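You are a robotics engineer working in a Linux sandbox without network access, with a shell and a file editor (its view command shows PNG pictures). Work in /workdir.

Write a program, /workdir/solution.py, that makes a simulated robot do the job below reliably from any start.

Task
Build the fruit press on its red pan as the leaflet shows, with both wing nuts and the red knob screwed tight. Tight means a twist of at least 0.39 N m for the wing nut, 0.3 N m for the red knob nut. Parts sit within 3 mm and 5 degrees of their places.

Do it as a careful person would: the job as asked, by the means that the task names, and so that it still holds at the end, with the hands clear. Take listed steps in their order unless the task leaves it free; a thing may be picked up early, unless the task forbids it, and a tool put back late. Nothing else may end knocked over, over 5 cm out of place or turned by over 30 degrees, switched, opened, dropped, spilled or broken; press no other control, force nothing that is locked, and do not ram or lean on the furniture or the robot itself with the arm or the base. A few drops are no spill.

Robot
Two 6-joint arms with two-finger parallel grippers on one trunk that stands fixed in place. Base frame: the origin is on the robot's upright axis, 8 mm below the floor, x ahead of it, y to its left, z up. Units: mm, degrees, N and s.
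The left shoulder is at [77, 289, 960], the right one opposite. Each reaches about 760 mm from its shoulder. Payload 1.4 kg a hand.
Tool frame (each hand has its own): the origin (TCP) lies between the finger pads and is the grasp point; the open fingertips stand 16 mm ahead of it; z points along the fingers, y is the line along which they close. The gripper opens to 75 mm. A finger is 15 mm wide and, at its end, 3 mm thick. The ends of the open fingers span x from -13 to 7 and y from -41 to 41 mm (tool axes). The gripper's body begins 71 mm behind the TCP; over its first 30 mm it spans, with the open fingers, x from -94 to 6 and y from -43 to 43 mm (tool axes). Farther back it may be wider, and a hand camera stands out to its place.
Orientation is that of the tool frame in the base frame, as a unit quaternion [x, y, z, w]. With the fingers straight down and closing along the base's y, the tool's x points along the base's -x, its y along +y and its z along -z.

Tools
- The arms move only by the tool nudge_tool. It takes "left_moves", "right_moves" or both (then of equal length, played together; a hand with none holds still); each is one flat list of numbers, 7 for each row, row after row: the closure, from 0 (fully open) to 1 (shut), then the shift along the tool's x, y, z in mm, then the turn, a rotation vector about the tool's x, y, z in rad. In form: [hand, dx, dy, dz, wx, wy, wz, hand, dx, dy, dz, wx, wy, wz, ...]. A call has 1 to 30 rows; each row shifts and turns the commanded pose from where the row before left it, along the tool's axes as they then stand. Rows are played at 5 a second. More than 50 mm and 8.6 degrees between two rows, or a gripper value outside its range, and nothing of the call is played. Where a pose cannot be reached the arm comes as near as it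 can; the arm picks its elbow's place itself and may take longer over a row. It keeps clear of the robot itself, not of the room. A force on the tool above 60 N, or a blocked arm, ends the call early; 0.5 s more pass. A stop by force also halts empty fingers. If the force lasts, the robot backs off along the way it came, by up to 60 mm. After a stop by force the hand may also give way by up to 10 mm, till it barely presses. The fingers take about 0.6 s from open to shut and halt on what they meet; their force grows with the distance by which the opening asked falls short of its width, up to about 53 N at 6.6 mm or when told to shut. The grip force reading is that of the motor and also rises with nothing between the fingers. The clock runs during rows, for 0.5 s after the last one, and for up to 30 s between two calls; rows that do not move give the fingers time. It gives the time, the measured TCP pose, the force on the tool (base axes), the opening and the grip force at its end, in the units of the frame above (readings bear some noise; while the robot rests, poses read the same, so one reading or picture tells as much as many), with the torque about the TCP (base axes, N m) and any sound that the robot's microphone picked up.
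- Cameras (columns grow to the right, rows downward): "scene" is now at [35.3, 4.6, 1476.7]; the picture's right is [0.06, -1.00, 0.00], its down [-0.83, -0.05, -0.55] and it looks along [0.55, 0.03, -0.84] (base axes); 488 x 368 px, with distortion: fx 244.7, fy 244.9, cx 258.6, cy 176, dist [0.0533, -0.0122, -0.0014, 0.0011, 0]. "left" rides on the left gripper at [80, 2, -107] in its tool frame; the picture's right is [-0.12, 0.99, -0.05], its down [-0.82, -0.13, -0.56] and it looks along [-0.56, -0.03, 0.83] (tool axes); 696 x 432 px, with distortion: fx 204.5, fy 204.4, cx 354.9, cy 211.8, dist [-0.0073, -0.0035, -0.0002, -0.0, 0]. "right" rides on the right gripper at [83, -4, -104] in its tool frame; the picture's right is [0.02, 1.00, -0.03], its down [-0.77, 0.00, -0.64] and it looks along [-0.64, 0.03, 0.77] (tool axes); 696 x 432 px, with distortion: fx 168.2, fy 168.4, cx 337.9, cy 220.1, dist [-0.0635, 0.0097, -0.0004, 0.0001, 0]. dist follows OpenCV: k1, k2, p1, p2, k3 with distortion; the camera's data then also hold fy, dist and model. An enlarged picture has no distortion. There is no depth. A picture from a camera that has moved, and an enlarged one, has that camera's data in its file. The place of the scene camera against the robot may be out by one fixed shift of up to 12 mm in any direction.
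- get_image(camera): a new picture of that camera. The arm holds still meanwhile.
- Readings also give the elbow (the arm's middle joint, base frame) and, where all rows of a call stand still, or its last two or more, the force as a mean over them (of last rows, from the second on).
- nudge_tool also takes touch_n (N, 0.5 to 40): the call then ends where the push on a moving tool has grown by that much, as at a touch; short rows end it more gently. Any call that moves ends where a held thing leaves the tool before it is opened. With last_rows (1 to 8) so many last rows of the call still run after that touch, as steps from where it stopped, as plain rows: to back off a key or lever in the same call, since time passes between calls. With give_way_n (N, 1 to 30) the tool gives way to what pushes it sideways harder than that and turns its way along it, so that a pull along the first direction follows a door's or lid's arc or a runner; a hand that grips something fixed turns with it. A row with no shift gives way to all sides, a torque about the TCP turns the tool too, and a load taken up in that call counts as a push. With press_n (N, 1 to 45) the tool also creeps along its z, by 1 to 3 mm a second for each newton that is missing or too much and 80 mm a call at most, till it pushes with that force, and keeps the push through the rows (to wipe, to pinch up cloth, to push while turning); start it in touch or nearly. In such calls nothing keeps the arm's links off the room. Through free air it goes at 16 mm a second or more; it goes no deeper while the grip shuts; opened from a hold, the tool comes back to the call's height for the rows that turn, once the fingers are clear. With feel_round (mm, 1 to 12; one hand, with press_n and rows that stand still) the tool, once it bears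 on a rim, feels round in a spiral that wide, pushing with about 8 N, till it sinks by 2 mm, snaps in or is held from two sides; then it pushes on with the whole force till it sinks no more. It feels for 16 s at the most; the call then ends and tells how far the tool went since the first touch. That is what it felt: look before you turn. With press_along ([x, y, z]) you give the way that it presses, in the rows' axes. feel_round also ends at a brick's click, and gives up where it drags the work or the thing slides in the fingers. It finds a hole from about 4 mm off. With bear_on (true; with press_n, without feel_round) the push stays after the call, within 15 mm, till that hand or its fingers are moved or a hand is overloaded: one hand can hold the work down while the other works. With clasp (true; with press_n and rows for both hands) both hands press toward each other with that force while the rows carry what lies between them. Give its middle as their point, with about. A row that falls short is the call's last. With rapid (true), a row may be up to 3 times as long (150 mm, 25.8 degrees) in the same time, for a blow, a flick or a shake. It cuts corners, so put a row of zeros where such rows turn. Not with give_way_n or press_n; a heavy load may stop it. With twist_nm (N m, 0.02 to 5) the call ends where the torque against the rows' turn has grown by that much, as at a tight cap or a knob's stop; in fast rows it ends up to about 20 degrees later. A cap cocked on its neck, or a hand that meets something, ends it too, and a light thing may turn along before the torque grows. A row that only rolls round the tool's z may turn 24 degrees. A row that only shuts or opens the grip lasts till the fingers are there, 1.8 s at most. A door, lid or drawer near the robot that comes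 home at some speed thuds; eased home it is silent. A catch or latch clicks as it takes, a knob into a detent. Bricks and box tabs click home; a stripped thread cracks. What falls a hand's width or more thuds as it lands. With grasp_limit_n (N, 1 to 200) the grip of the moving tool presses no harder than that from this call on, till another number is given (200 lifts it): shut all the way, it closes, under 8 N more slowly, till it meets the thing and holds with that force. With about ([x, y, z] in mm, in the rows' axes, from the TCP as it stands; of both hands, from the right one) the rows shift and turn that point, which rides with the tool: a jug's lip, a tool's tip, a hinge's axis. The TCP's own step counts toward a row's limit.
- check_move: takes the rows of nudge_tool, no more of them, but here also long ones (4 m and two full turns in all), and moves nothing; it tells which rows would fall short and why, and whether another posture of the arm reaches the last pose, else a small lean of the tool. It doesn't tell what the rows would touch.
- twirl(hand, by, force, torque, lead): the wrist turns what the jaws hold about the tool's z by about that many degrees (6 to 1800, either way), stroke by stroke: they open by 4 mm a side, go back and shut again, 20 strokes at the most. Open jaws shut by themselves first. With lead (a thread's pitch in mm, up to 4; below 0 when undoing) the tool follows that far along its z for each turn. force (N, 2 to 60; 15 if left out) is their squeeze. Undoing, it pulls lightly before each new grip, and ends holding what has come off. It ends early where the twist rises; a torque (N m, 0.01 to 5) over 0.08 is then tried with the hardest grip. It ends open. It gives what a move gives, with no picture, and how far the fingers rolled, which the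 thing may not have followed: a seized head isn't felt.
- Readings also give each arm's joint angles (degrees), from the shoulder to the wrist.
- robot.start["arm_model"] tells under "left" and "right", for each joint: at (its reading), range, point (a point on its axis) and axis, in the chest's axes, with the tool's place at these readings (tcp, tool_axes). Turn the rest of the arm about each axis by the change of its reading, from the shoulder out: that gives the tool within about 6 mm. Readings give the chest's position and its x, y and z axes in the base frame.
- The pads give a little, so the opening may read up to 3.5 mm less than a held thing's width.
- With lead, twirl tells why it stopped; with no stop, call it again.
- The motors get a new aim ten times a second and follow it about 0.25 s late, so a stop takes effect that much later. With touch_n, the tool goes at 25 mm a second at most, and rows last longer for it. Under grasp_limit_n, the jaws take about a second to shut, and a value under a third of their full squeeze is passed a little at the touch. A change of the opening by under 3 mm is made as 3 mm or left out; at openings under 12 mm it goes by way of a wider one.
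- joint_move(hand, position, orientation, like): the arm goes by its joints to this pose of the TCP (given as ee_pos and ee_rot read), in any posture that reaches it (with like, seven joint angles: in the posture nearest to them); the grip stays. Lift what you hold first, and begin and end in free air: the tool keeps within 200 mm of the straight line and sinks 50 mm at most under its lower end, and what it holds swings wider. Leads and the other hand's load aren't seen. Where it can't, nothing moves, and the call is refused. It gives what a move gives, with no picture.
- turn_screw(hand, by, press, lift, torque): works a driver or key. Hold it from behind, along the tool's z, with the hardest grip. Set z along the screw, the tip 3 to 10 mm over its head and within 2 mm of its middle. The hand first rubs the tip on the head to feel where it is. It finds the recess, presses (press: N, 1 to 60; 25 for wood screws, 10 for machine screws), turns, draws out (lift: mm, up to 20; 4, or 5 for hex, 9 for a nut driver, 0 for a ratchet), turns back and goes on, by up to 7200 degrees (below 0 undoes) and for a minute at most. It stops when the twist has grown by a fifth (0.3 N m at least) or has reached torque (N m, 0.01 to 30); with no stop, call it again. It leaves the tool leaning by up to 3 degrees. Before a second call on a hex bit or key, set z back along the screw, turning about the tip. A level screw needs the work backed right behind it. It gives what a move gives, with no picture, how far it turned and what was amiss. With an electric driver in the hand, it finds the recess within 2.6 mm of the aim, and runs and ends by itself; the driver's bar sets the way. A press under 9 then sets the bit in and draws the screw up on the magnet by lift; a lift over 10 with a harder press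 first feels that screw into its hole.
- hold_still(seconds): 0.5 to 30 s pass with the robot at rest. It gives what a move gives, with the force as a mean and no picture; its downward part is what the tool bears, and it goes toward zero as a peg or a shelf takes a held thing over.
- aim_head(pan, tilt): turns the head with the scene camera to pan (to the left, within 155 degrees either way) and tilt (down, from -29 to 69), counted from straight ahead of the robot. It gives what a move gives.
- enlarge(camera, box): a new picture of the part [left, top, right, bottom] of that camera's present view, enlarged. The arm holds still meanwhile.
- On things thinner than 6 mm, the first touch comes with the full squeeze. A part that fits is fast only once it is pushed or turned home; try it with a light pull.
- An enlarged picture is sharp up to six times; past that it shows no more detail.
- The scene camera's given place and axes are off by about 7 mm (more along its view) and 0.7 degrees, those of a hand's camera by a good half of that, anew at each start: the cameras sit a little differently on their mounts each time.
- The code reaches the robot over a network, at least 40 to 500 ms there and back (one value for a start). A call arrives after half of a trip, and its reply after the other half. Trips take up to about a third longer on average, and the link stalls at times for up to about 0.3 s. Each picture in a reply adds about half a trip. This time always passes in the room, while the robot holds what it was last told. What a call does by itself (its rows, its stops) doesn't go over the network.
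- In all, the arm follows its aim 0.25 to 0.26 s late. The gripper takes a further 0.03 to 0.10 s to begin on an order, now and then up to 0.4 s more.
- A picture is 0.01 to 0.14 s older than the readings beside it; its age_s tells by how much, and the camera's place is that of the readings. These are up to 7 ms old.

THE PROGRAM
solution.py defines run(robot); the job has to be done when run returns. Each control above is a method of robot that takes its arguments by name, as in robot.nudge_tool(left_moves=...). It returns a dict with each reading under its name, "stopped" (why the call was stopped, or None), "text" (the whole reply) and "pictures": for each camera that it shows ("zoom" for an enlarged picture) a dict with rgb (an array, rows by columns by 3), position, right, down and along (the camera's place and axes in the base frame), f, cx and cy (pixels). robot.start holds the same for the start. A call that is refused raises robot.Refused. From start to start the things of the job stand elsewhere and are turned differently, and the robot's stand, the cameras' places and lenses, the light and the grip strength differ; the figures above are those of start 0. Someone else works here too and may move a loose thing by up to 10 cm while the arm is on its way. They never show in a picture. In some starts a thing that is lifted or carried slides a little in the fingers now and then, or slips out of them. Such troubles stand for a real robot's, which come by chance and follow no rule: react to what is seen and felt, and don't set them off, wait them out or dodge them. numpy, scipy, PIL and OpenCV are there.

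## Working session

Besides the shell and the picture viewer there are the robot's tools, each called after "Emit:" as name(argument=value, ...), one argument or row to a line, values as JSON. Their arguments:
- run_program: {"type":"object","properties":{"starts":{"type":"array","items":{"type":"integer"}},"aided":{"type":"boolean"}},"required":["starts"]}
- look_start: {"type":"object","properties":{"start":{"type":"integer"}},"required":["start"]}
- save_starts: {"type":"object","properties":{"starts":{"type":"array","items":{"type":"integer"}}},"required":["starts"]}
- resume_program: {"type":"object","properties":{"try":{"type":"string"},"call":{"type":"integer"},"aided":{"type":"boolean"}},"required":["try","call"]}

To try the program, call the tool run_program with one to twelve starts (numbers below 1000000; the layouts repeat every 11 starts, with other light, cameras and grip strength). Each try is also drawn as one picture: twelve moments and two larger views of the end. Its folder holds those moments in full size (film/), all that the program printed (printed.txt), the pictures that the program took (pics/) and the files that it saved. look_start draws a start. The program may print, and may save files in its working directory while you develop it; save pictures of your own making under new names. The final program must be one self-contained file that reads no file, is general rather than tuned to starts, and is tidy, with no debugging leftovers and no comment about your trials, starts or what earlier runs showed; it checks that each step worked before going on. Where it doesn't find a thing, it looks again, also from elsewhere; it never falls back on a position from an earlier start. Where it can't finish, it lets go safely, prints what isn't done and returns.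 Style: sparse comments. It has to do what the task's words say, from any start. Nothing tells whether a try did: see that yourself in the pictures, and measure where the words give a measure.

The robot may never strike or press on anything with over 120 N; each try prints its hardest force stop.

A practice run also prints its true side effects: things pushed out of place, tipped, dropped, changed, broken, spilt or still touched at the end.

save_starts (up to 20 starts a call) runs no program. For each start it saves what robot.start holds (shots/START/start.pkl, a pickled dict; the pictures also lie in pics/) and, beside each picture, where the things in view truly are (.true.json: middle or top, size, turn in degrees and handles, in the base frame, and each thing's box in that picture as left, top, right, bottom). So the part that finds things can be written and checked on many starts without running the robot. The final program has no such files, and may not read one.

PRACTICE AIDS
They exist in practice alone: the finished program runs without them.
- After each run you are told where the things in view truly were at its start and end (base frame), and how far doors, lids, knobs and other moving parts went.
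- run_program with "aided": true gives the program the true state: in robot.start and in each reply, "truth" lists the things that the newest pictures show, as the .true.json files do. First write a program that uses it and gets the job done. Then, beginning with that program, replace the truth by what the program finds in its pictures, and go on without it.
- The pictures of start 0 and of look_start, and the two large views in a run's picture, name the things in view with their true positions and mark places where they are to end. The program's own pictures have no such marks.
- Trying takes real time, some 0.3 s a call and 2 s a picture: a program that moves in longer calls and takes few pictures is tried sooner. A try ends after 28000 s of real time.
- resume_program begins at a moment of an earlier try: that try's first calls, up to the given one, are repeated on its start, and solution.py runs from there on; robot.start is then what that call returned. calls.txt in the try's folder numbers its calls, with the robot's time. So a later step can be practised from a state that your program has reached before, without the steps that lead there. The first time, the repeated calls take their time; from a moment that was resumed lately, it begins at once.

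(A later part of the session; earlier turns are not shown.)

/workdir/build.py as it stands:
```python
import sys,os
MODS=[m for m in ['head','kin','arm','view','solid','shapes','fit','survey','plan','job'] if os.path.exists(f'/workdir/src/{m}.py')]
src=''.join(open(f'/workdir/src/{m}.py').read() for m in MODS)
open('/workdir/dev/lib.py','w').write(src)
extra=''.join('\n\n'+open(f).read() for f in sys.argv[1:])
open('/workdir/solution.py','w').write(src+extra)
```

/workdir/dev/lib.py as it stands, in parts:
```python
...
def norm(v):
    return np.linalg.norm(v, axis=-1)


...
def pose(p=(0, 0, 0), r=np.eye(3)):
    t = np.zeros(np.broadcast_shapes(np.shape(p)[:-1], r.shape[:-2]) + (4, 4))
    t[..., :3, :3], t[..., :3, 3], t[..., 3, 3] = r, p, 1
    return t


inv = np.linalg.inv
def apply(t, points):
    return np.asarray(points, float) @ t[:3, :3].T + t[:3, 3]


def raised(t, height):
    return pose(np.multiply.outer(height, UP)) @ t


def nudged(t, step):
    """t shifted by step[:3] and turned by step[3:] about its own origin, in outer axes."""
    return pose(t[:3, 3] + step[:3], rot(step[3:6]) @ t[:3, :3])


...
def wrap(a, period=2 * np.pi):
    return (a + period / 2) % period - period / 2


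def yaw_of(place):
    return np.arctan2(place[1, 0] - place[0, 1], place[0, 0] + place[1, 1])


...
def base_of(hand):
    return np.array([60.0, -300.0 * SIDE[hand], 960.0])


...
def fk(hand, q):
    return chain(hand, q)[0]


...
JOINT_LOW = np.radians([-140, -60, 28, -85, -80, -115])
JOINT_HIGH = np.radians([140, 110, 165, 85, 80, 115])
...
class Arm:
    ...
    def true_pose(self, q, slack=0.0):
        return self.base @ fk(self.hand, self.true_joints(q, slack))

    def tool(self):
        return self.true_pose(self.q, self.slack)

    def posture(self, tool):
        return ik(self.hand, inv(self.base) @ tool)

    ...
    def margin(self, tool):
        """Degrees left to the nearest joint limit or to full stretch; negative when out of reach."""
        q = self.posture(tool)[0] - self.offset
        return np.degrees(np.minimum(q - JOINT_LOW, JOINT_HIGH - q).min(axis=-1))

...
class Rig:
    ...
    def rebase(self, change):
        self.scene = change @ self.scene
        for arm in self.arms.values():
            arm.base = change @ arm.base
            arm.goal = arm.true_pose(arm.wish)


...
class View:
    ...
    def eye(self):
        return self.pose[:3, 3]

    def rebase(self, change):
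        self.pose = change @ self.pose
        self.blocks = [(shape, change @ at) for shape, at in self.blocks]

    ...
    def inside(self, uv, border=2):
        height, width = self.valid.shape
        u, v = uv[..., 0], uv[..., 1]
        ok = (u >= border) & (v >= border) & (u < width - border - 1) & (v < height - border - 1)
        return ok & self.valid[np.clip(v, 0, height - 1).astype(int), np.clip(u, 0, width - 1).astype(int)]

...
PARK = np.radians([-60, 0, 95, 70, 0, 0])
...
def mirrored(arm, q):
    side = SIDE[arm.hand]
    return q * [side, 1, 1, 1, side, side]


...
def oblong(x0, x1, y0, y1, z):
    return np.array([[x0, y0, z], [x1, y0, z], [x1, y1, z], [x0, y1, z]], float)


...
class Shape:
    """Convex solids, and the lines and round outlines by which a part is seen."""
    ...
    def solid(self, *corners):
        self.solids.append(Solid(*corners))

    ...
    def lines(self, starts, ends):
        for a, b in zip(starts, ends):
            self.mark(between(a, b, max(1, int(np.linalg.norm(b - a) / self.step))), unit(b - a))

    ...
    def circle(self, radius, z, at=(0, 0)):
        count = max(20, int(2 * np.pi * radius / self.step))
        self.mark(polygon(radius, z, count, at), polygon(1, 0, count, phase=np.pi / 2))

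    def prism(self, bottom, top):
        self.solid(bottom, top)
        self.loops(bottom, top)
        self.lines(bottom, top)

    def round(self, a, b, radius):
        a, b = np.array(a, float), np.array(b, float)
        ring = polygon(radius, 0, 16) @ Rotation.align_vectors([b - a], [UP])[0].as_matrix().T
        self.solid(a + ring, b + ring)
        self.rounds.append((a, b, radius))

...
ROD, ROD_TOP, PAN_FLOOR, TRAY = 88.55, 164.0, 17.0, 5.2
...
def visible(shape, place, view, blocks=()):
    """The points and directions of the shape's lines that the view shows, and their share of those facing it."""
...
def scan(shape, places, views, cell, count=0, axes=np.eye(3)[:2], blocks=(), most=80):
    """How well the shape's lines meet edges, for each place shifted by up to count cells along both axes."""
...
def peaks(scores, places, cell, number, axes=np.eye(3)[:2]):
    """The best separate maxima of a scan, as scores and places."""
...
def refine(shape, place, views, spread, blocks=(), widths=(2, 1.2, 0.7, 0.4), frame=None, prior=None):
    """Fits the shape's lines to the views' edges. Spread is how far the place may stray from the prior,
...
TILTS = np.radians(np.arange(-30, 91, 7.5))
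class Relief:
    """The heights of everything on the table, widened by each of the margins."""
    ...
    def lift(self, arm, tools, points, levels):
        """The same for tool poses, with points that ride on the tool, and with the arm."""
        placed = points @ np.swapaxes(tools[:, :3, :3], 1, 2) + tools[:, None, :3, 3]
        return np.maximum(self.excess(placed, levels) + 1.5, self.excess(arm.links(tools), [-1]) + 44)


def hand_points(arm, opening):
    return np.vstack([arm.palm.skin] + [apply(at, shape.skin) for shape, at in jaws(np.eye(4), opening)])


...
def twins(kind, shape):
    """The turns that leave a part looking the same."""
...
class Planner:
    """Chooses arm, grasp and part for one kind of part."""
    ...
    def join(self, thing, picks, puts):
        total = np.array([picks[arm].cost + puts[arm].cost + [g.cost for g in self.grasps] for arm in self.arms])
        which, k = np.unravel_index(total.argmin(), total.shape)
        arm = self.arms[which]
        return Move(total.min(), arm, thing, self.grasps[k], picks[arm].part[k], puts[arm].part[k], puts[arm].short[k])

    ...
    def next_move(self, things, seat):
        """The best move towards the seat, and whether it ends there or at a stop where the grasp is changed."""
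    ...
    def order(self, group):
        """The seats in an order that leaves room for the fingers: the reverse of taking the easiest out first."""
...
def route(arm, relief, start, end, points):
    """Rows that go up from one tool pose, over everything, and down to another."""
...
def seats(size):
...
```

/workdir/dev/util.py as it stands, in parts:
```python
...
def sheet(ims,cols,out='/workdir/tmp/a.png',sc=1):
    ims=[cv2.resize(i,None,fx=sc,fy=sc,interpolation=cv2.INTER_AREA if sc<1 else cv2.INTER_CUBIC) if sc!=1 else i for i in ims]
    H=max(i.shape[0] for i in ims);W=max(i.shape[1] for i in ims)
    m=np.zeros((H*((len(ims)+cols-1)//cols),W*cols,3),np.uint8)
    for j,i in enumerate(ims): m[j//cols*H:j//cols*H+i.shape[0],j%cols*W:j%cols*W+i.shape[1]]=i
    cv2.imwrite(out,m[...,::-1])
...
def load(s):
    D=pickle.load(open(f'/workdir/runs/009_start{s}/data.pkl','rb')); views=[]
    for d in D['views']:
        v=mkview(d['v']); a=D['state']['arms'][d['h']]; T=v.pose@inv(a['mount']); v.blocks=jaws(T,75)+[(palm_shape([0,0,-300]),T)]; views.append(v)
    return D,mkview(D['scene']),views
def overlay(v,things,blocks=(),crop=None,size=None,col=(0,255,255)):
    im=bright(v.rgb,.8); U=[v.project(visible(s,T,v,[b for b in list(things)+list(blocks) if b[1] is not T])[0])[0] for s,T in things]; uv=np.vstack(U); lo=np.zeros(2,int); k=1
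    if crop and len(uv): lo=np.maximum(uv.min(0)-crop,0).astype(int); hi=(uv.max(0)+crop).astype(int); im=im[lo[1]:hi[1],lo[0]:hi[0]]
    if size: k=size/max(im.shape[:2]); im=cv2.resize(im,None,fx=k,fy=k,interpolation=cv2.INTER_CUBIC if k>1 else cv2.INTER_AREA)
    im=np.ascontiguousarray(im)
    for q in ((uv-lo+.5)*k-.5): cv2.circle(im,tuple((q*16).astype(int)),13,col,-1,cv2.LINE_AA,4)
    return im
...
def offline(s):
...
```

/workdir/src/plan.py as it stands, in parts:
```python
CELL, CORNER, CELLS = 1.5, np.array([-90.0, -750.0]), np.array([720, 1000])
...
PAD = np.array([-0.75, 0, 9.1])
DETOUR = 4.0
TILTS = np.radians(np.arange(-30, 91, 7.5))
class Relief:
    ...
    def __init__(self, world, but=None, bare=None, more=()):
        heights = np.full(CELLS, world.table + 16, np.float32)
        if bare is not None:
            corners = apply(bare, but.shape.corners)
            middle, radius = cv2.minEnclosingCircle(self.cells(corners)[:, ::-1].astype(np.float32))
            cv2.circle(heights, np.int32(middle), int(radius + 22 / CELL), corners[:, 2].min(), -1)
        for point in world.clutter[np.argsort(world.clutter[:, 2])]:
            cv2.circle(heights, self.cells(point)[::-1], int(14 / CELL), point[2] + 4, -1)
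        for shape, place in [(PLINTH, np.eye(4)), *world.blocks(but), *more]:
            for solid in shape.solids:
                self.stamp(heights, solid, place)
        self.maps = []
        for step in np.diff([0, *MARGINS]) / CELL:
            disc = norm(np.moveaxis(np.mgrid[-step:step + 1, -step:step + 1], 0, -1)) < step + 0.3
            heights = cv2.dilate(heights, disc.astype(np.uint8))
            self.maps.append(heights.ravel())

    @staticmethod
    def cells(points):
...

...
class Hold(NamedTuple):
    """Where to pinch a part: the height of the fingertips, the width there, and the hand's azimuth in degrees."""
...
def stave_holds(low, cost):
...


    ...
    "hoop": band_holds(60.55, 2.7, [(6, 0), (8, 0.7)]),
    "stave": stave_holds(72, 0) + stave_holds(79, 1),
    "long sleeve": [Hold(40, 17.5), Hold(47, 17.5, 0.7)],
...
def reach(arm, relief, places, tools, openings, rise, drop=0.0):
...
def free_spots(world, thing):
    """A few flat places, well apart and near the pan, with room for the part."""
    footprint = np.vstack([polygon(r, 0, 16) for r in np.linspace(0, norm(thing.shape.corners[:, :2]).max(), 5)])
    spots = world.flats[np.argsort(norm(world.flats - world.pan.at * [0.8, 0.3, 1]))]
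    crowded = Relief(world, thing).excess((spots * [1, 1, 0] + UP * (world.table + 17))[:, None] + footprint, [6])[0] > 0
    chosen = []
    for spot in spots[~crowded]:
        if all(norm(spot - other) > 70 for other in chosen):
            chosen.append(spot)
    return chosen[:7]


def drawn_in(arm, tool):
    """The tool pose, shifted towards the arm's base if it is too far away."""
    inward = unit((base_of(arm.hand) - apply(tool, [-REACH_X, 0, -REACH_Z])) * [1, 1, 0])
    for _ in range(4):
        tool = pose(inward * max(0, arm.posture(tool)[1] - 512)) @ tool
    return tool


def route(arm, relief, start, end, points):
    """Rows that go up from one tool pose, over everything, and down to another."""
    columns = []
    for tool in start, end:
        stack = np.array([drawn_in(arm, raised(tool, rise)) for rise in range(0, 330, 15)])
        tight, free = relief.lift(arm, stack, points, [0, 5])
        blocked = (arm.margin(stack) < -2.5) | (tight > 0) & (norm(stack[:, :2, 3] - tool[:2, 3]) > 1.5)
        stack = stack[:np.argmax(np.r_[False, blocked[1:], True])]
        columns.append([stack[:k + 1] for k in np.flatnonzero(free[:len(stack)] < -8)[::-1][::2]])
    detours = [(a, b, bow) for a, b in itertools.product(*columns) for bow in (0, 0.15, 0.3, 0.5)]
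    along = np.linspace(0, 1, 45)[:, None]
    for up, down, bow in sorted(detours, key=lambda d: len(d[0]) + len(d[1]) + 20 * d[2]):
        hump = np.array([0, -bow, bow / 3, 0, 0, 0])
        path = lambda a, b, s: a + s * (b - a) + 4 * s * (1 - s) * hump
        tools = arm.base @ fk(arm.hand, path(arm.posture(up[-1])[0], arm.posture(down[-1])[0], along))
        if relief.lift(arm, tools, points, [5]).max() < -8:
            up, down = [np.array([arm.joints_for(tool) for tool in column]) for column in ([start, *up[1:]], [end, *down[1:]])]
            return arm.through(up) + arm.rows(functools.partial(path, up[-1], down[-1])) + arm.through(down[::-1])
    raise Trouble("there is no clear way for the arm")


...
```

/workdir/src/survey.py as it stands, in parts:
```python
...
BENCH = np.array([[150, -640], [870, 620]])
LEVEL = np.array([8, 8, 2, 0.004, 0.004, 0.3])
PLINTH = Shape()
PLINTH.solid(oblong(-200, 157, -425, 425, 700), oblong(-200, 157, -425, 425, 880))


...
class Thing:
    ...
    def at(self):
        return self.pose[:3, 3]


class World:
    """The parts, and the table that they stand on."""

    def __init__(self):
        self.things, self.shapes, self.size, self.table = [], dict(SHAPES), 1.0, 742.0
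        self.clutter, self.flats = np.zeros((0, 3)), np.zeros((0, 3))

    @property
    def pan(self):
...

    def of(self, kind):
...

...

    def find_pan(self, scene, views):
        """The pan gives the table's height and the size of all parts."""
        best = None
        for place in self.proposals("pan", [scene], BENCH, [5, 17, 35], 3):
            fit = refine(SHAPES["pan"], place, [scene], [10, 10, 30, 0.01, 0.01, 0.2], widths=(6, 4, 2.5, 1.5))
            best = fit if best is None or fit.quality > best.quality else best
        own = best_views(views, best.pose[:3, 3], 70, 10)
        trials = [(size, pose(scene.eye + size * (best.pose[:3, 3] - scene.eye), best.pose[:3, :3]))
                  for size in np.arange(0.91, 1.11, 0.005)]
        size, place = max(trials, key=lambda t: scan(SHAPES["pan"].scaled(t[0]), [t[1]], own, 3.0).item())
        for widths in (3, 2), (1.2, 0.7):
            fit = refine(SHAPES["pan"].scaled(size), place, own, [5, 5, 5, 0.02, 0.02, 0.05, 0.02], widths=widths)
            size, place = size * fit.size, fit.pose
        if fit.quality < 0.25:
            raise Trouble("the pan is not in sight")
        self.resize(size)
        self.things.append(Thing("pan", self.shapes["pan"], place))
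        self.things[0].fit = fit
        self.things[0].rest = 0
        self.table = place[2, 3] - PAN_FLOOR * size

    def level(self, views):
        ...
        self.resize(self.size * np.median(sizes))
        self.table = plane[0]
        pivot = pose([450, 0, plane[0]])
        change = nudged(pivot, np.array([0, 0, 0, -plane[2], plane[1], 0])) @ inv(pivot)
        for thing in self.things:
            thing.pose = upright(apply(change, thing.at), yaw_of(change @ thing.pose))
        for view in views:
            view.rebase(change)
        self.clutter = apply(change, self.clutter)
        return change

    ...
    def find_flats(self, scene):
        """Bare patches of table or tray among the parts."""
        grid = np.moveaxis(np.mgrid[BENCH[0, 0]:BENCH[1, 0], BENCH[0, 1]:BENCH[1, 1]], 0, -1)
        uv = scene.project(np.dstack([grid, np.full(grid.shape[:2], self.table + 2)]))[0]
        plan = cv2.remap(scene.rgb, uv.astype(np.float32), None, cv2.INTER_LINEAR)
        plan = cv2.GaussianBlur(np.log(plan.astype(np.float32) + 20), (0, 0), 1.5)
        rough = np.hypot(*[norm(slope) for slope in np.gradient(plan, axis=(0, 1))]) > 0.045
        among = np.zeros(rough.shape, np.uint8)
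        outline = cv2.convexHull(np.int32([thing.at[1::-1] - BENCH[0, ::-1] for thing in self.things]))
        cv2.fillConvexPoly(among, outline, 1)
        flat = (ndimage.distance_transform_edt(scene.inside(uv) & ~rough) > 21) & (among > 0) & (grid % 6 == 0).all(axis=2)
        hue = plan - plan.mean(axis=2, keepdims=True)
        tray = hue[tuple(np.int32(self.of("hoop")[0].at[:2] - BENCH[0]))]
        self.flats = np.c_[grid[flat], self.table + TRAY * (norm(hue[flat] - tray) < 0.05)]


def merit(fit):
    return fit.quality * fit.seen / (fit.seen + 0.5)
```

View /workdir/tmp/a.png

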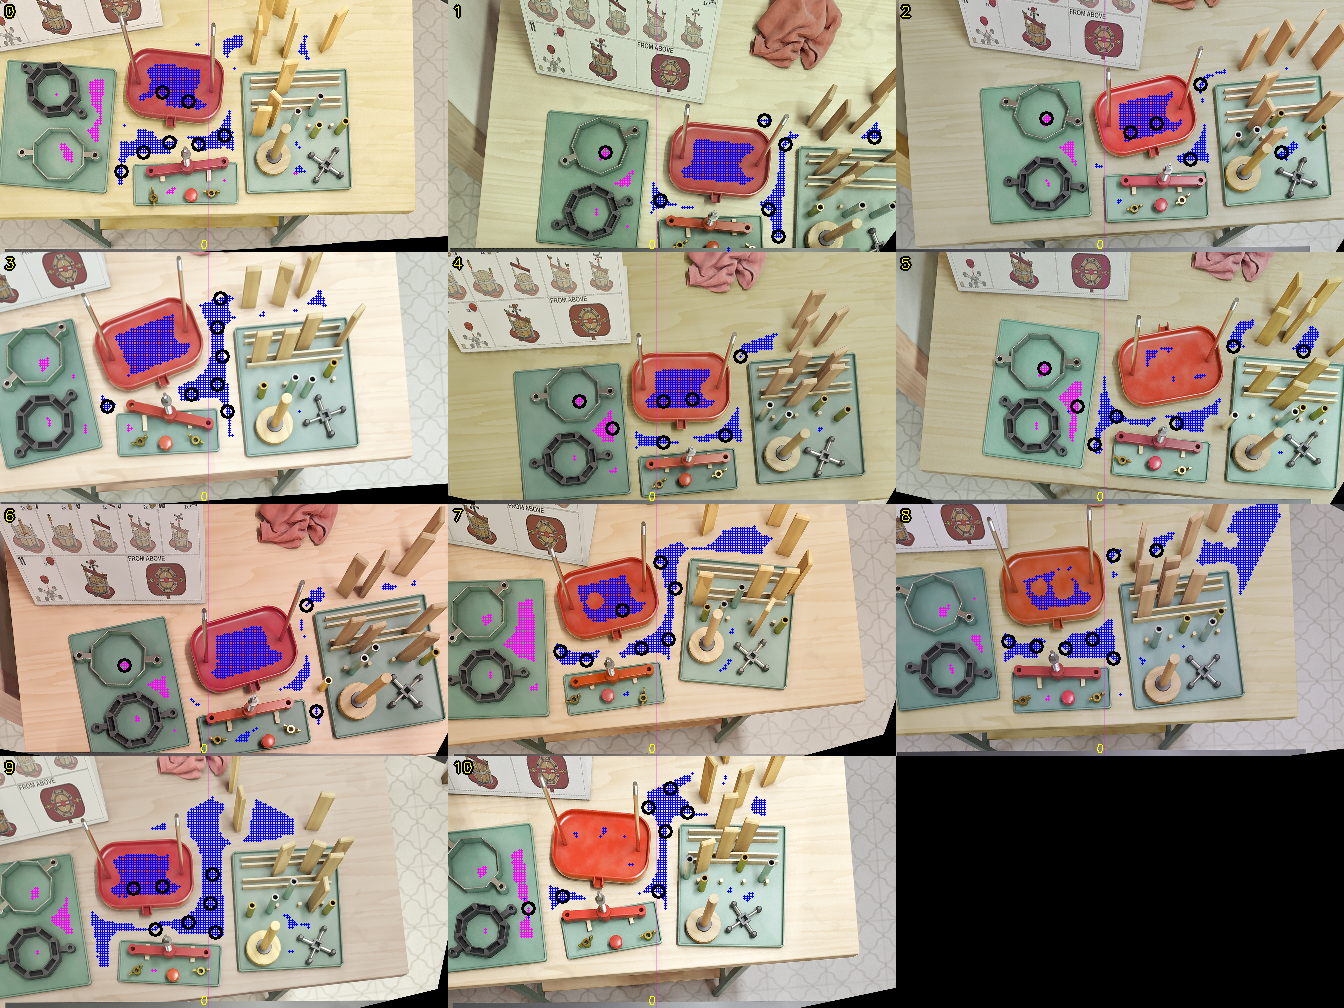

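```bash
cd /workdir && python3 - <<'E'
s=open('src/survey.py').read()
a=s.index("        flat = (ndimage"); b=s.index("\n\ndef merit")
s=s[:a]+'''        cv2.fillConvexPoly(among, cv2.convexHull(np.int32(self.pan.corners()[:, 1::-1] - BENCH[0, ::-1])), 0)
        flat = (ndimage.distance_transform_edt(scene.inside(uv) & ~rough) > 21) & (among > 0) & (grid % 6 == 0).all(axis=2)
        green = plan[..., 1] - plan[..., 0]
        tray = green[tuple(np.int32(self.of("hoop")[0].at[:2] - BENCH[0]))]
        on_tray = green[flat] > (tray + np.percentile(green[flat], 20)) / 2
        self.flats = np.vstack([np.c_[grid[flat], self.table + TRAY * on_tray], self.of("plate")[0].at])
'''+s[b:]
s=s.replace('''        return self.pose[:3, 3]

''','''        return self.pose[:3, 3]

    def corners(self):
        return apply(self.pose, self.shape.corners)

''',1)
open('src/survey.py','w').write(s)
E
python3 build.py
cat > dev/tplan.py <<'E'
import os; os.environ['OPENBLAS_NUM_THREADS']='1'
import sys,time; sys.path.insert(0,'/workdir/dev')
from util import *
for s in map(int,sys.argv[1:]):
    rig,w=offline(s); out=[]; t0=time.time(); at={a:a.true_pose(mirrored(a,PARK)) for a in rig.arms.values()}; home=dict(at); n=0
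    for group in seats(w.size):
        kind=group[0].kind; P=Planner(rig,w,kind)
        for seat in P.order(group):
            for i in range(3):
                try: m,direct=P.next_move([t for t in w.of(kind) if not t.seat],seat)
                except Trouble as e: out.append(f'{kind} FAIL'); break
                a=m.arm; out.append(f"{kind[:3] if direct else '>'} {a.hand[0]}{m.cost:.0f} t{np.degrees(np.arccos(-m.grasp.tool[2,2])):.0f}"+(f" d{m.short:.0f}" if m.short>1 else ''))
                try:
                    n+=len(route(a,Relief(w),at[a],raised(m.source@m.grasp.approach,35),hand_points(a,m.grasp.opening)))
                    at=dict(home); at[a]=raised(m.target@m.grasp.tool,(seat.entry if direct else 20)+8)
                    n+=len(route(a,Relief(w,m.thing),m.source@m.grasp.approach,at[a],np.vstack([hand_points(a,m.grasp.width),apply(inv(m.grasp.tool),m.thing.shape.skin)])))
                except Trouble: out[-1]+=' NOROUTE'
                m.thing.pose=m.target
                if direct: m.thing.seat=seat; break
    print(s,f'{time.time()-t0:.0f}s',n,'|'.join(out),flush=True)
E
(python3 dev/tplan.py 0 1 2 3 4 > tmp/o0.txt 2>&1 &) ; timeout 570 python3 dev/tplan.py 5 6 7 8 9 10 > tmp/o2.txt 2>&1; cat tmp/o0.txt tmp/o2.txt
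```

```text
0 54s 1039 rin l1 t38|sta l2 t45|sta r10 t52 d2|> r0 t0|sta l6 t38 d3|sta r2 t60|sta r6 t68|sta r2 t45|> r2 t60|sta l1 t23|> r5 t68|sta l1 t23|lon l4 t60|> r0 t0|lon l4 t52 d2|hoo l3 t30 d21|pla l1 t38|sho r3 t45|sho l4 t52|bea l1 t45|nut r5 t45|> l0 t0|nut l3 t30|han l4 t45|kno l2 t45
1 21s 896 rin r3 t23|sta r2 t52|sta r0 t0|sta r1 t30|sta r0 t0 NOROUTE|sta r1 t15|sta r0 t7|sta r0 t15|sta r0 t30|lon r3 t30|lon r3 t30|hoo r3 t15 d22|pla r0 t15|sho r2 t8|sho r1 t23|bea r0 t23|nut r10 t30|nut FAIL|han r0 t30|kno r3 t15
2 14s 816 rin r1 t38|sta r1 t23|sta r2 t30|sta r2 t60|sta r2 t60|sta r1 t23|sta r0 t30|sta r3 t45|sta r2 t45 d1|lon r3 t52 d11|lon r3 t45 d28|hoo l3 t38 d21|pla r0 t23|sho r1 t30|sho r1 t23|bea r0 t30|nut r5 t45|nut l3 t30|han r1 t23|kno r1 t30
3 27s 936 rin l1 t30|sta r7 t75|sta l2 t60|sta l3 t60|sta r2 t60|> r0 t15|sta l1 t23|sta r6 t45|sta r4 t60|> r1 t45|sta l0 t30|lon l4 t60|lon r2 t60|hoo l3 t23 d22|pla l0 t30|sho l2 t45|> r0 t0|sho l1 t23|bea l1 t45|nut l4 t45|nut l2 t38|han l2 t45|kno l1 t38
4 22s 939 rin r2 t15|sta r2 t60|sta r0 t0 NOROUTE|sta r0 t7|sta r0 t15|sta r1 t23|sta r3 t30 NOROUTE|sta r1 t38|> r1 t30|sta r1 t15|lon r3 t30|lon l2 t60|hoo l3 t30 d21|pla r0 t23|sho r1 t30|sho r3 t30|bea r1 t45|nut r2 t15|nut r2 t45|han r1 t30|kno l1 t38
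5 17s 874 rin r6 t30|sta r1 t0 NOROUTE|sta r1 t23|sta r3 t0|sta r1 t30|sta r1 t30|sta r1 t38|sta r5 t38|sta r7 t60 d2|lon l4 t52 d15|lon r3 t30|hoo l3 t45 d22|pla r0 t23|sho r2 t23|sho r2 t23|bea l2 t68|nut r5 t45|nut l2 t38|han r1 t23|kno r1 t30
6 31s 881 rin l5 t45|sta r1 t7|sta r0 t8 NOROUTE|sta r1 t38|sta r0 t0 NOROUTE|sta r1 t15|sta r0 t30|sta r3 t45|> r1 t38|sta r0 t30|lon r4 t45 d31|lon r2 t60|hoo l3 t30 d22|pla r0 t15|sho r1 t23|sho r1 t15|bea r0 t23|nut r4 t0|> r2 t15|nut l2 t23|han r0 t23|kno r4 t15
7 45s 1063 rin l1 t38|sta l2 t60|sta l2 t52|sta r2 t52|> r0 t23|sta l1 t45|> r1 t15|sta l1 t23|> r1 t45|sta l1 t38|> r2 t60|sta l1 t38|> r2 t60|sta l1 t23 NOROUTE|lon r4 t52 d4|lon l4 t60|hoo l3 t30 d21|pla l0 t30|sho l3 t45|> r0 t0|sho l1 t30|bea l1 t45|nut r5 t45|nut l3 t22|han l1 t38|kno l1 t38
8 48s 976 rin l1 t38|sta l2 t52|> r0 t15|sta l10 t45 d6|> r1 t15|sta l2 t30|sta r2 t60|sta l4 t60|sta r3 t45 d2|> r3 t68|sta l0 t30|stave FAIL|lon r4 t60|lon l2 t60|hoo l3 t45 d2|pla l1 t38|sho l3 t45|> r0 t0|sho l2 t30|bea l1 t45|> l0 t0|nut l6 t45|nut l4 t45|han l2 t45|kno l1 t45
9 34s 988 rin l2 t38|sta r2 t52|sta l1 t45|sta r3 t45|sta r6 t60|sta r2 t45 d1|> r0 t7|sta l0 t23 NOROUTE|> r0 t7|sta l1 t38|> r6 t68|sta l1 t15|lon l4 t60|lon l4 t60|hoo l2 t15 d21|pla l0 t23|sho l2 t23|sho l3 t52|bea l0 t30|nut l4 t22|nut r5 t45|han l2 t45|kno l1 t23
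10 39s 863 rin l1 t38|sta l5 t60|> r1 t38|sta l7 t38 d6|> r1 t15|sta l2 t30|sta r2 t52|sta l7 t68|> r1 t45|sta l0 t30|> r2 t60|sta l0 t15 NOROUTE|stave FAIL|lon l4 t60|lon r4 t52 d10|hoo l2 t23|pla l0 t30|sho l3 t38|sho l3 t52|bea l1 t38|nut l3 t30|nut l4 t38|han l1 t30|kno l1 t38
```

```bash
cd /workdir && cat > tmp/g.py <<'E'
import sys; sys.path.insert(0,'/workdir/dev')
from util import *
for s in (0,3,7,8,9,10):
    rig,w=offline(s); a=rig.arms['right']; P=Planner(rig,w,'stave')
    t=max(w.of('stave'),key=lambda t:norm(t.at-base_of('right'))); d=t.at-apply(a.base,base_of('right'))
    T=(t.pose@P.twins[:2])[:,None]@np.array([g.approach for g in P.grasps]); span=a.posture(T)[1].reshape(-1,len(TILTS)).min(0)
    print(s,t.at,norm(d[:2]).round(),np.degrees(wrap(yaw_of(t.pose)-np.arctan2(d[1],d[0]),np.pi)).round(),span[12:].round(),a.mount[:3,3],np.degrees(a.offset[2]).round(1))
    r=Relief(w,t,t.pose); print('   ',[r.lift(a,T.reshape(-1,len(TILTS),4,4)[a.posture(T)[1].reshape(-1,len(TILTS))[:,k].argmin(),k][None],hand_points(a,40),[0]).round().item() for k in range(12,17)])
rig,w=offline(1)
for t in w.of('nut')+w.of('knob')+w.of('handle'): print(t.at,np.degrees(yaw_of(t.pose)))
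D,sv,views=load(1); W=pickle.load(open('tmp/w1.pkl','rb'))
for v in views: v.rebase(W['change'])
PL=Shape(8); PL.prism(oblong(-200,157,-425,425,w.table),oblong(-200,157,-425,425,880))
sc=[len(visible(PL,np.eye(4),v)[0]) for v in views]
sheet([overlay(views[k],[(PL,np.eye(4))]+[(t.shape,t.pose) for t in w.of('nut')]) for k in np.argsort(sc)[::-1][:4]],2)
E
python3 tmp/g.py
```

```text
0 [ 763.41 -175.2   745.34] 715.0 51.0 [502. 482. 466. 456. 453.] [  81.12   -1.59 -104.41] 0.3
    [-1.0, 9.0, 25.0, 49.0, 106.0]
3 [ 764.08 -260.64  723.75] 711.0 3.0 [490. 470. 455. 446. 444.] [  78.91    2.12 -101.99] 0.8
    [-3.0, 4.0, 27.0, 51.0, 74.0]
7 [ 730.2  -124.91  746.09] 698.0 -73.0 [486. 465. 449. 440. 437.] [  79.76   -4.19 -113.54] 0.3
    [-33.0, -13.0, -2.0, 16.0, 40.0]
8 [ 825.51 -466.17  744.15] 783.0 17.0 [570. 550. 534. 524. 520.] [  83.92   -4.05 -104.49] 0.3
    [-29.0, -9.0, 3.0, 21.0, 37.0]
9 [721.38 -60.88 749.92] 712.0 -43.0 [500. 480. 465. 455. 452.] [  80.08  -11.57 -112.37] 0.4
    [-28.0, -13.0, -1.0, 17.0, 34.0]
10 [ 794.74 -169.42  750.24] 759.0 6.0 [540. 519. 504. 494. 491.] [  93.04   -4.07 -108.79] 0.1
    [-11.0, 7.0, 3.0, 88.0, 114.0]
[ 172.67 -233.61  753.59] 56.49955210512234
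[183.85 -57.16 753.73] 114.67350439522916
[ 176.91 -136.45  754.57] -0.07085165705030087
[ 178.14 -547.62  753.37] 22.380442865190016
```

View /workdir/tmp/a.png

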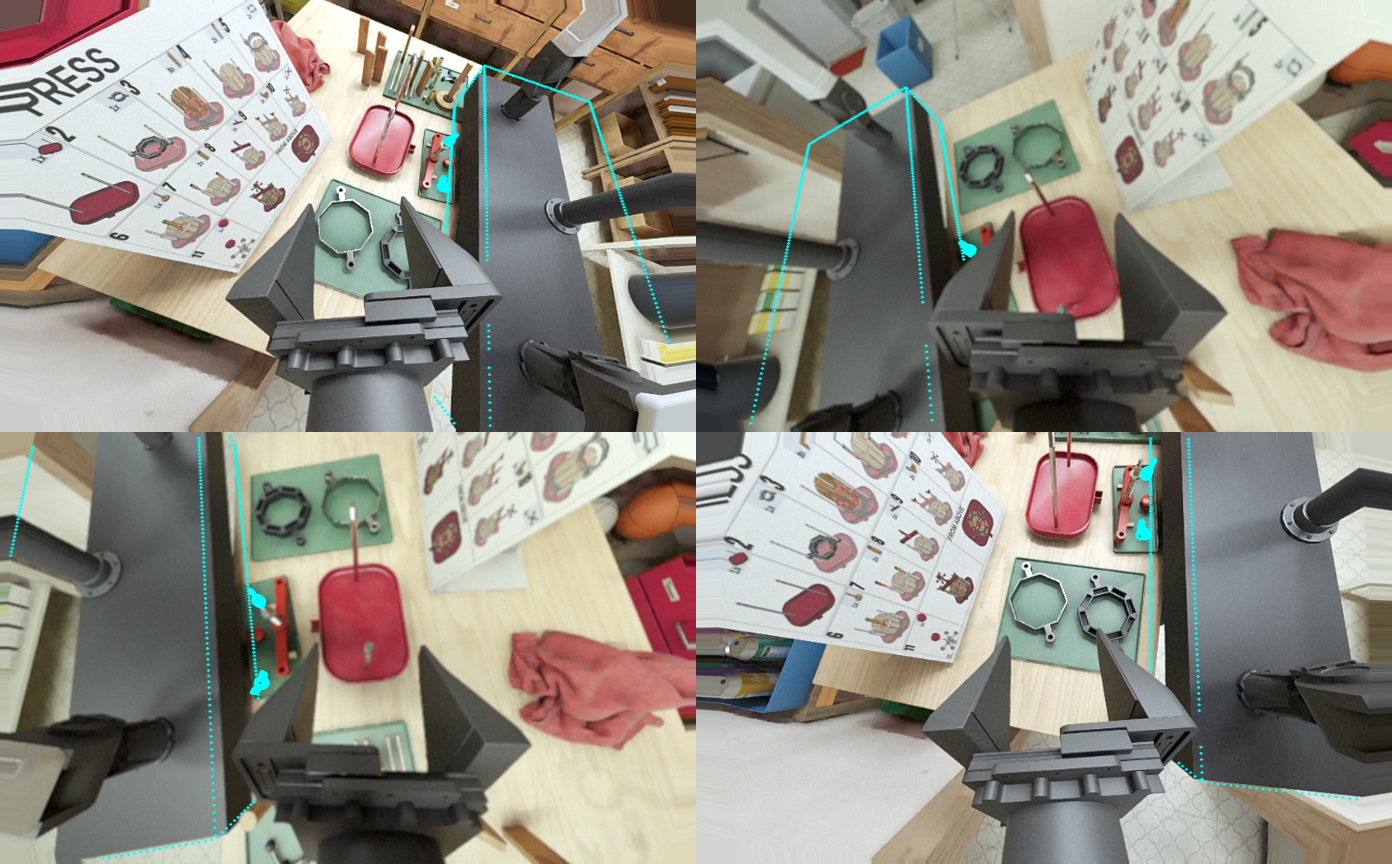

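```bash
cd /workdir && cat > tmp/g.py <<'E'
import sys; sys.path.insert(0,'/workdir/dev')
from util import *
for s in range(11):
    rig,w=offline(s); D,sv,views=load(s); W=pickle.load(open(f'tmp/w{s}.pkl','rb')); views=[sv]+views
    for v in views: v.rebase(W['change'])
    L=Shape(8); L.lines([np.array([0,-400,0.])],[np.array([0,400,0.])]); P=pose([155,0,850])
    vs=sorted(views,key=lambda v:-visible(L,P,v)[2])[:14]; ax=np.eye(3)[[0,2]]
    Ps=[nudged(P,np.array([0,0,0,0,0,a])) for a in (-.01,0,.01)]
    out=[]
    b=np.mean([apply(a.base,base_of(h)) for h,a in rig.arms.items()],0)
    for sc,p in peaks(scan(L,Ps,vs,3,18,ax),Ps,3,2,ax):
        f=refine(L,p,vs,[5,1e-3,5,.01,1e-4,.01],widths=(4,3,2)); out.append((round(float(sc),2),f.pose[[0,2],3].round(1),round(float(f.quality),2),round(float(np.degrees(yaw_of(f.pose))),1)))
    tr=D['start']['truth'][0]
    print(s,out,b,'true-mine',np.array([tr['centre'][0]-w.pan.at[0],tr['foot_top_z'][0]-w.table]).round())
E
python3 tmp/g.py
```

```text
Traceback (most recent call last):
  File "/workdir/tmp/g.py", line 7, in <module>
    vs=sorted(views,key=lambda v:-visible(L,P,v)[2])[:14]; ax=np.eye(3)[[0,2]]
       ~~~~~~^^^^^^^^^^^^^^^^^^^^^^^^^^^^^^^^^^^^^^^
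  File "/workdir/tmp/g.py", line 7, in <lambda>
    vs=sorted(views,key=lambda v:-visible(L,P,v)[2])[:14]; ax=np.eye(3)[[0,2]]
                                  ~~~~~~~^^^^^^^
  File "/workdir/dev/lib.py", line 981, in visible
    facing = ~shape.hides(points, eye, -0.35)
              ~~~~~~~~~~~^^^^^^^^^^^^^^^^^^^^
  File "/workdir/dev/lib.py", line 760, in hides
    along = (middles - eye) @ rays.T
             ~~~~~~~~^~~~~
ValueError: operands could not be broadcast together with shapes (0,) (3,) 
```

```bash
cd /workdir && sed -i 's/P=pose(\[155,0,850\])/L.solid(square(1,-50),square(1,-51)); P=pose([155,0,850])/' tmp/g.py && python3 tmp/g.py
```

```text
0 [(0.37, array([154.8, 854.7]), 0.93, -0.0), (0.26, array([156.7, 794.4]), 0.73, -0.0)] [ 56.57  -0.9  954.33] true-mine [-1.  1.]
1 [(0.29, array([154.1, 856.8]), 0.9, 0.1), (0.15, array([151.8, 854.2]), 0.55, 0.6)] [ 59.34  -2.7  956.68] true-mine [-1.  1.]
2 [(0.36, array([155.4, 856.2]), 0.89, 0.4), (0.22, array([155.2, 793.2]), 0.73, 0.4)] [ 56.03  -0.28 956.9 ] true-mine [-3.  2.]
3 [(0.21, array([147.9, 848.3]), 0.86, -0.2), (0.12, array([147.9, 848.3]), 0.86, -0.2)] [ 56.35   0.19 948.89] true-mine [4. 8.]
4 [(0.32, array([158.3, 848.8]), 0.8, 0.1), (0.16, array([155.5, 845.5]), 0.52, -0.5)] [ 53.6    0.69 949.94] true-mine [-5.  9.]
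5 [(0.38, array([156.9, 853.2]), 0.91, 0.2), (0.23, array([160.5, 796.7]), 0.52, 0.2)] [ 52.15  -2.87 953.65] true-mine [14.  5.]
6 [(0.28, array([154.3, 857.6]), 0.93, -0.3), (0.17, array([154.2, 794.9]), 0.69, -0.3)] [ 55.75   0.7  957.35] true-mine [-0. -0.]
7 [(0.25, array([154.2, 798. ]), 0.76, -0.1), (0.23, array([153.2, 859.2]), 0.84, -0.1)] [ 53.17  -0.24 959.83] true-mine [-0. -2.]
8 [(0.34, array([160.5, 855.1]), 0.94, 0.4), (0.2, array([162.9, 796.3]), 0.62, 0.3)] [ 56.26   3.42 955.66] true-mine [-7.  2.]
9 [(0.34, array([163.1, 858.1]), 0.89, 0.3), (0.26, array([164.7, 797.6]), 0.61, 0.4)] [ 57.33  -3.77 959.32] true-mine [-9. -1.]
10 [(0.18, array([162.6, 857.3]), 0.85, 0.3), (0.13, array([162.9, 794.7]), 0.64, 0.3)] [ 53.97   0.05 959.68] true-mine [-7. -1.]
```

```bash
cd /workdir && python3 - <<'E'
s=open('src/plan.py').read()
a=s.index("def drawn_in("); b=s.index("def route(")
s=s[:a]+'''def drawn_in(arm, tools):
    """The nearest poses that the arm can reach."""
    q = arm.posture(tools)[0]
    q += np.outer((JOINT_LOW[2] + arm.offset[2] - q[:, 2]).clip(0), [0, -0.5, 1, -0.5, 0, 0])
    return arm.base @ fk(arm.hand, q.clip(JOINT_LOW + arm.offset, JOINT_HIGH + arm.offset))


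'''+s[b:]
s=s.replace("stack = np.array([drawn_in(arm, raised(tool, rise)) for rise in range(0, 330, 15)])","stack = drawn_in(arm, raised(tool, np.arange(0, 330, 15)))")
s=s.replace("blocked = (arm.margin(stack) < -2.5) | (tight > 0) &","blocked = (tight > 0) &")
s=s.replace('''        heights = np.full(CELLS, world.table + 16, np.float32)
        if bare is not None:
            corners = apply(bare, but.shape.corners)
            middle, radius = cv2.minEnclosingCircle(self.cells(corners)[:, ::-1].astype(np.float32))
            cv2.circle(heights, np.int32(middle), int(radius + 22 / CELL), corners[:, 2].min(), -1)
''','''        heights, ledges = (np.full(CELLS, world.table + z, np.float32) for z in (TRAY, LEDGE))
        if bare is not None:
            corners = apply(bare, but.shape.corners)
            middle, radius = cv2.minEnclosingCircle(self.cells(corners)[:, ::-1].astype(np.float32))
            for ground in heights, ledges:
                cv2.circle(ground, np.int32(middle), int(radius + 22 / CELL), corners[:, 2].min(), -1)
''')
s=s.replace('''            self.maps.append(heights.ravel())
''','''            self.maps.append(heights.ravel())
            heights = np.maximum(heights, ledges)
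''')
s=s.replace("DETOUR = 4.0","LEDGE, DETOUR = 16.0, 4.0").replace("(world.table + 17)","(world.table + LEDGE + 1)")
s=s.replace("[(PLINTH, np.eye(4)), *world","[(PLINTH, world.plinth), *world")
s=s.replace("stave_holds(72, 0) + stave_holds(79, 1),","stave_holds(72, 0) + stave_holds(80, 1) + [Hold(84, 11, 3), Hold(84, 32, 3, 90)],")
open('src/plan.py','w').write(s)
s=open('src/survey.py').read()
s=s.replace('''PLINTH = Shape()
PLINTH.solid(oblong(-200, 157, -425, 425, 700), oblong(-200, 157, -425, 425, 880))
''','''PLINTH = Shape(10)
PLINTH.solid(oblong(-300, 0, -425, 425, -60), oblong(-300, 0, -425, 425, 0))
PLINTH.lines(*[np.array([[0, y, 0], [0, y, -60]]) for y in (-400, 400)])
''')
s=s.replace('''        self.clutter, self.flats = np.zeros((0, 3)), np.zeros((0, 3))
''','''        self.clutter, self.flats, self.plinth = np.zeros((0, 3)), np.zeros((0, 3)), pose([154, 0, 857])
''')
s=s.replace('''    def find_pan(self''','''    def find_plinth(self, views):
        """The front edge of the robot's own stand, which may overhang the table."""
        axes = np.eye(3)[::2]
        place = peaks(scan(PLINTH, [self.plinth], views, 3, 7, axes), [self.plinth], 3, 1, axes)[0][1]
        self.plinth = refine(PLINTH, place, views, [5, 0.01, 5, 0.01, 0.0001, 0.01], widths=(3, 2)).pose

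    def find_pan(self''')
s=s.replace("        self.clutter = apply(change, self.clutter)\n","        self.clutter, self.plinth = apply(change, self.clutter), change @ self.plinth\n")
open('src/survey.py','w').write(s)
s=open('dev/util.py').read()
s=s.replace("w.sv=sv\n","w.sv=sv; w.plinth=pose([[154.8,154.1,155.4,147.9,158.3,156.9,154.3,153.2,160.5,163.1,162.6][s],0,857])\n    if s==8: w.things=[t for t in w.things if t.at[0]<820]\n")
open('dev/util.py','w').write(s)
E
python3 build.py; (python3 dev/tplan.py 1 4 5 6 > tmp/o0.txt 2>&1 &) ; timeout 570 python3 dev/tplan.py 7 9 10 > tmp/o2.txt 2>&1; cat tmp/o0.txt tmp/o2.txt
```

```text
1 22s 1036 rin r3 t30|sta r2 t52|sta r0 t0|sta r1 t30|sta r0 t0|sta r1 t15|sta r0 t7|sta r0 t15|sta r0 t30|lon r3 t30|lon r3 t30|hoo r3 t15 d22|pla r0 t15|sho r2 t8|sho r1 t23|bea r0 t23|nut l6 t45|> r17 t15|nut r2 t7|han r0 t30|kno r3 t15
4 28s 944 rin r2 t15|sta r2 t60|sta r0 t0|sta r0 t7|sta r0 t15|sta r1 t23|sta r3 t30|sta r1 t38|> r1 t30|sta r1 t15|lon r3 t30|lon l2 t60|hoo l3 t30 d21|pla r0 t23|sho r1 t30|sho r3 t30|bea r0 t30|nut r2 t22|nut r2 t45|han r1 t30|kno r0 t23
5 15s 876 rin r6 t30|sta r1 t0|sta r1 t23|sta r3 t0|sta r1 t30|sta r1 t30|sta r1 t38|sta r4 t38|sta r7 t60 d1|lon l4 t52 d15|lon r3 t30|hoo l3 t45 d22|pla r0 t23|sho r2 t23|sho r2 t23|bea r0 t30|nut r5 t45|nut l2 t38|han r1 t23|kno r0 t30
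6 18s 853 rin l5 t45|sta r1 t7|sta r0 t8|sta r1 t38|sta r0 t0|sta r1 t15|sta r0 t30|sta r3 t45|sta r7 t38 d3|lon r4 t45 d31|lon r2 t60|hoo l3 t30 d22|pla r0 t15|sho r1 t23|sho r1 t15|bea r0 t23|nut r4 t8|nut l2 t23|han r0 t23|kno r3 t22
7 50s 1019 rin l1 t38|sta l2 t60|sta l2 t52|sta r2 t52|> r0 t23|sta l1 t45|> r1 t15|sta l1 t23 NOROUTE|> r1 t45|sta l1 t38|> r2 t60|sta l1 t38|> r2 t60|sta l1 t23|lon r4 t52 d4|lon l4 t60|hoo l3 t30 d21|pla l0 t30|sho l3 t45|> r0 t0|sho l1 t30|bea l1 t45|nut r4 t45|nut l3 t23|han l1 t38|kno l1 t38
9 44s 971 rin l2 t38|sta r2 t52|sta l1 t45|sta r2 t45 d1|sta r6 t60|sta r2 t45|> r0 t7|sta l0 t23|> r0 t7|sta l1 t38|> r6 t68|sta l1 t15|lon l4 t60|lon l4 t60|hoo l2 t15 d21|pla l0 t23|sho l2 t23|sho l3 t52|bea l0 t30|nut l4 t22|nut l3 t38|han l2 t45|kno l0 t23
10 45s 961 rin l1 t38|sta l5 t60|> r1 t38|sta l7 t38 d5|> r1 t15|sta l2 t30|sta r2 t52|sta l7 t68|> r1 t45|sta l0 t30|> r2 t60|sta l0 t15|> r20 t75|sta l0 t30|lon l4 t60|lon r4 t52 d10|hoo l3 t30 d21|pla l0 t30|sho l3 t38|sho l3 t52|bea l1 t38|nut l3 t30|nut l4 t38|han l1 t30|kno l1 t38
```

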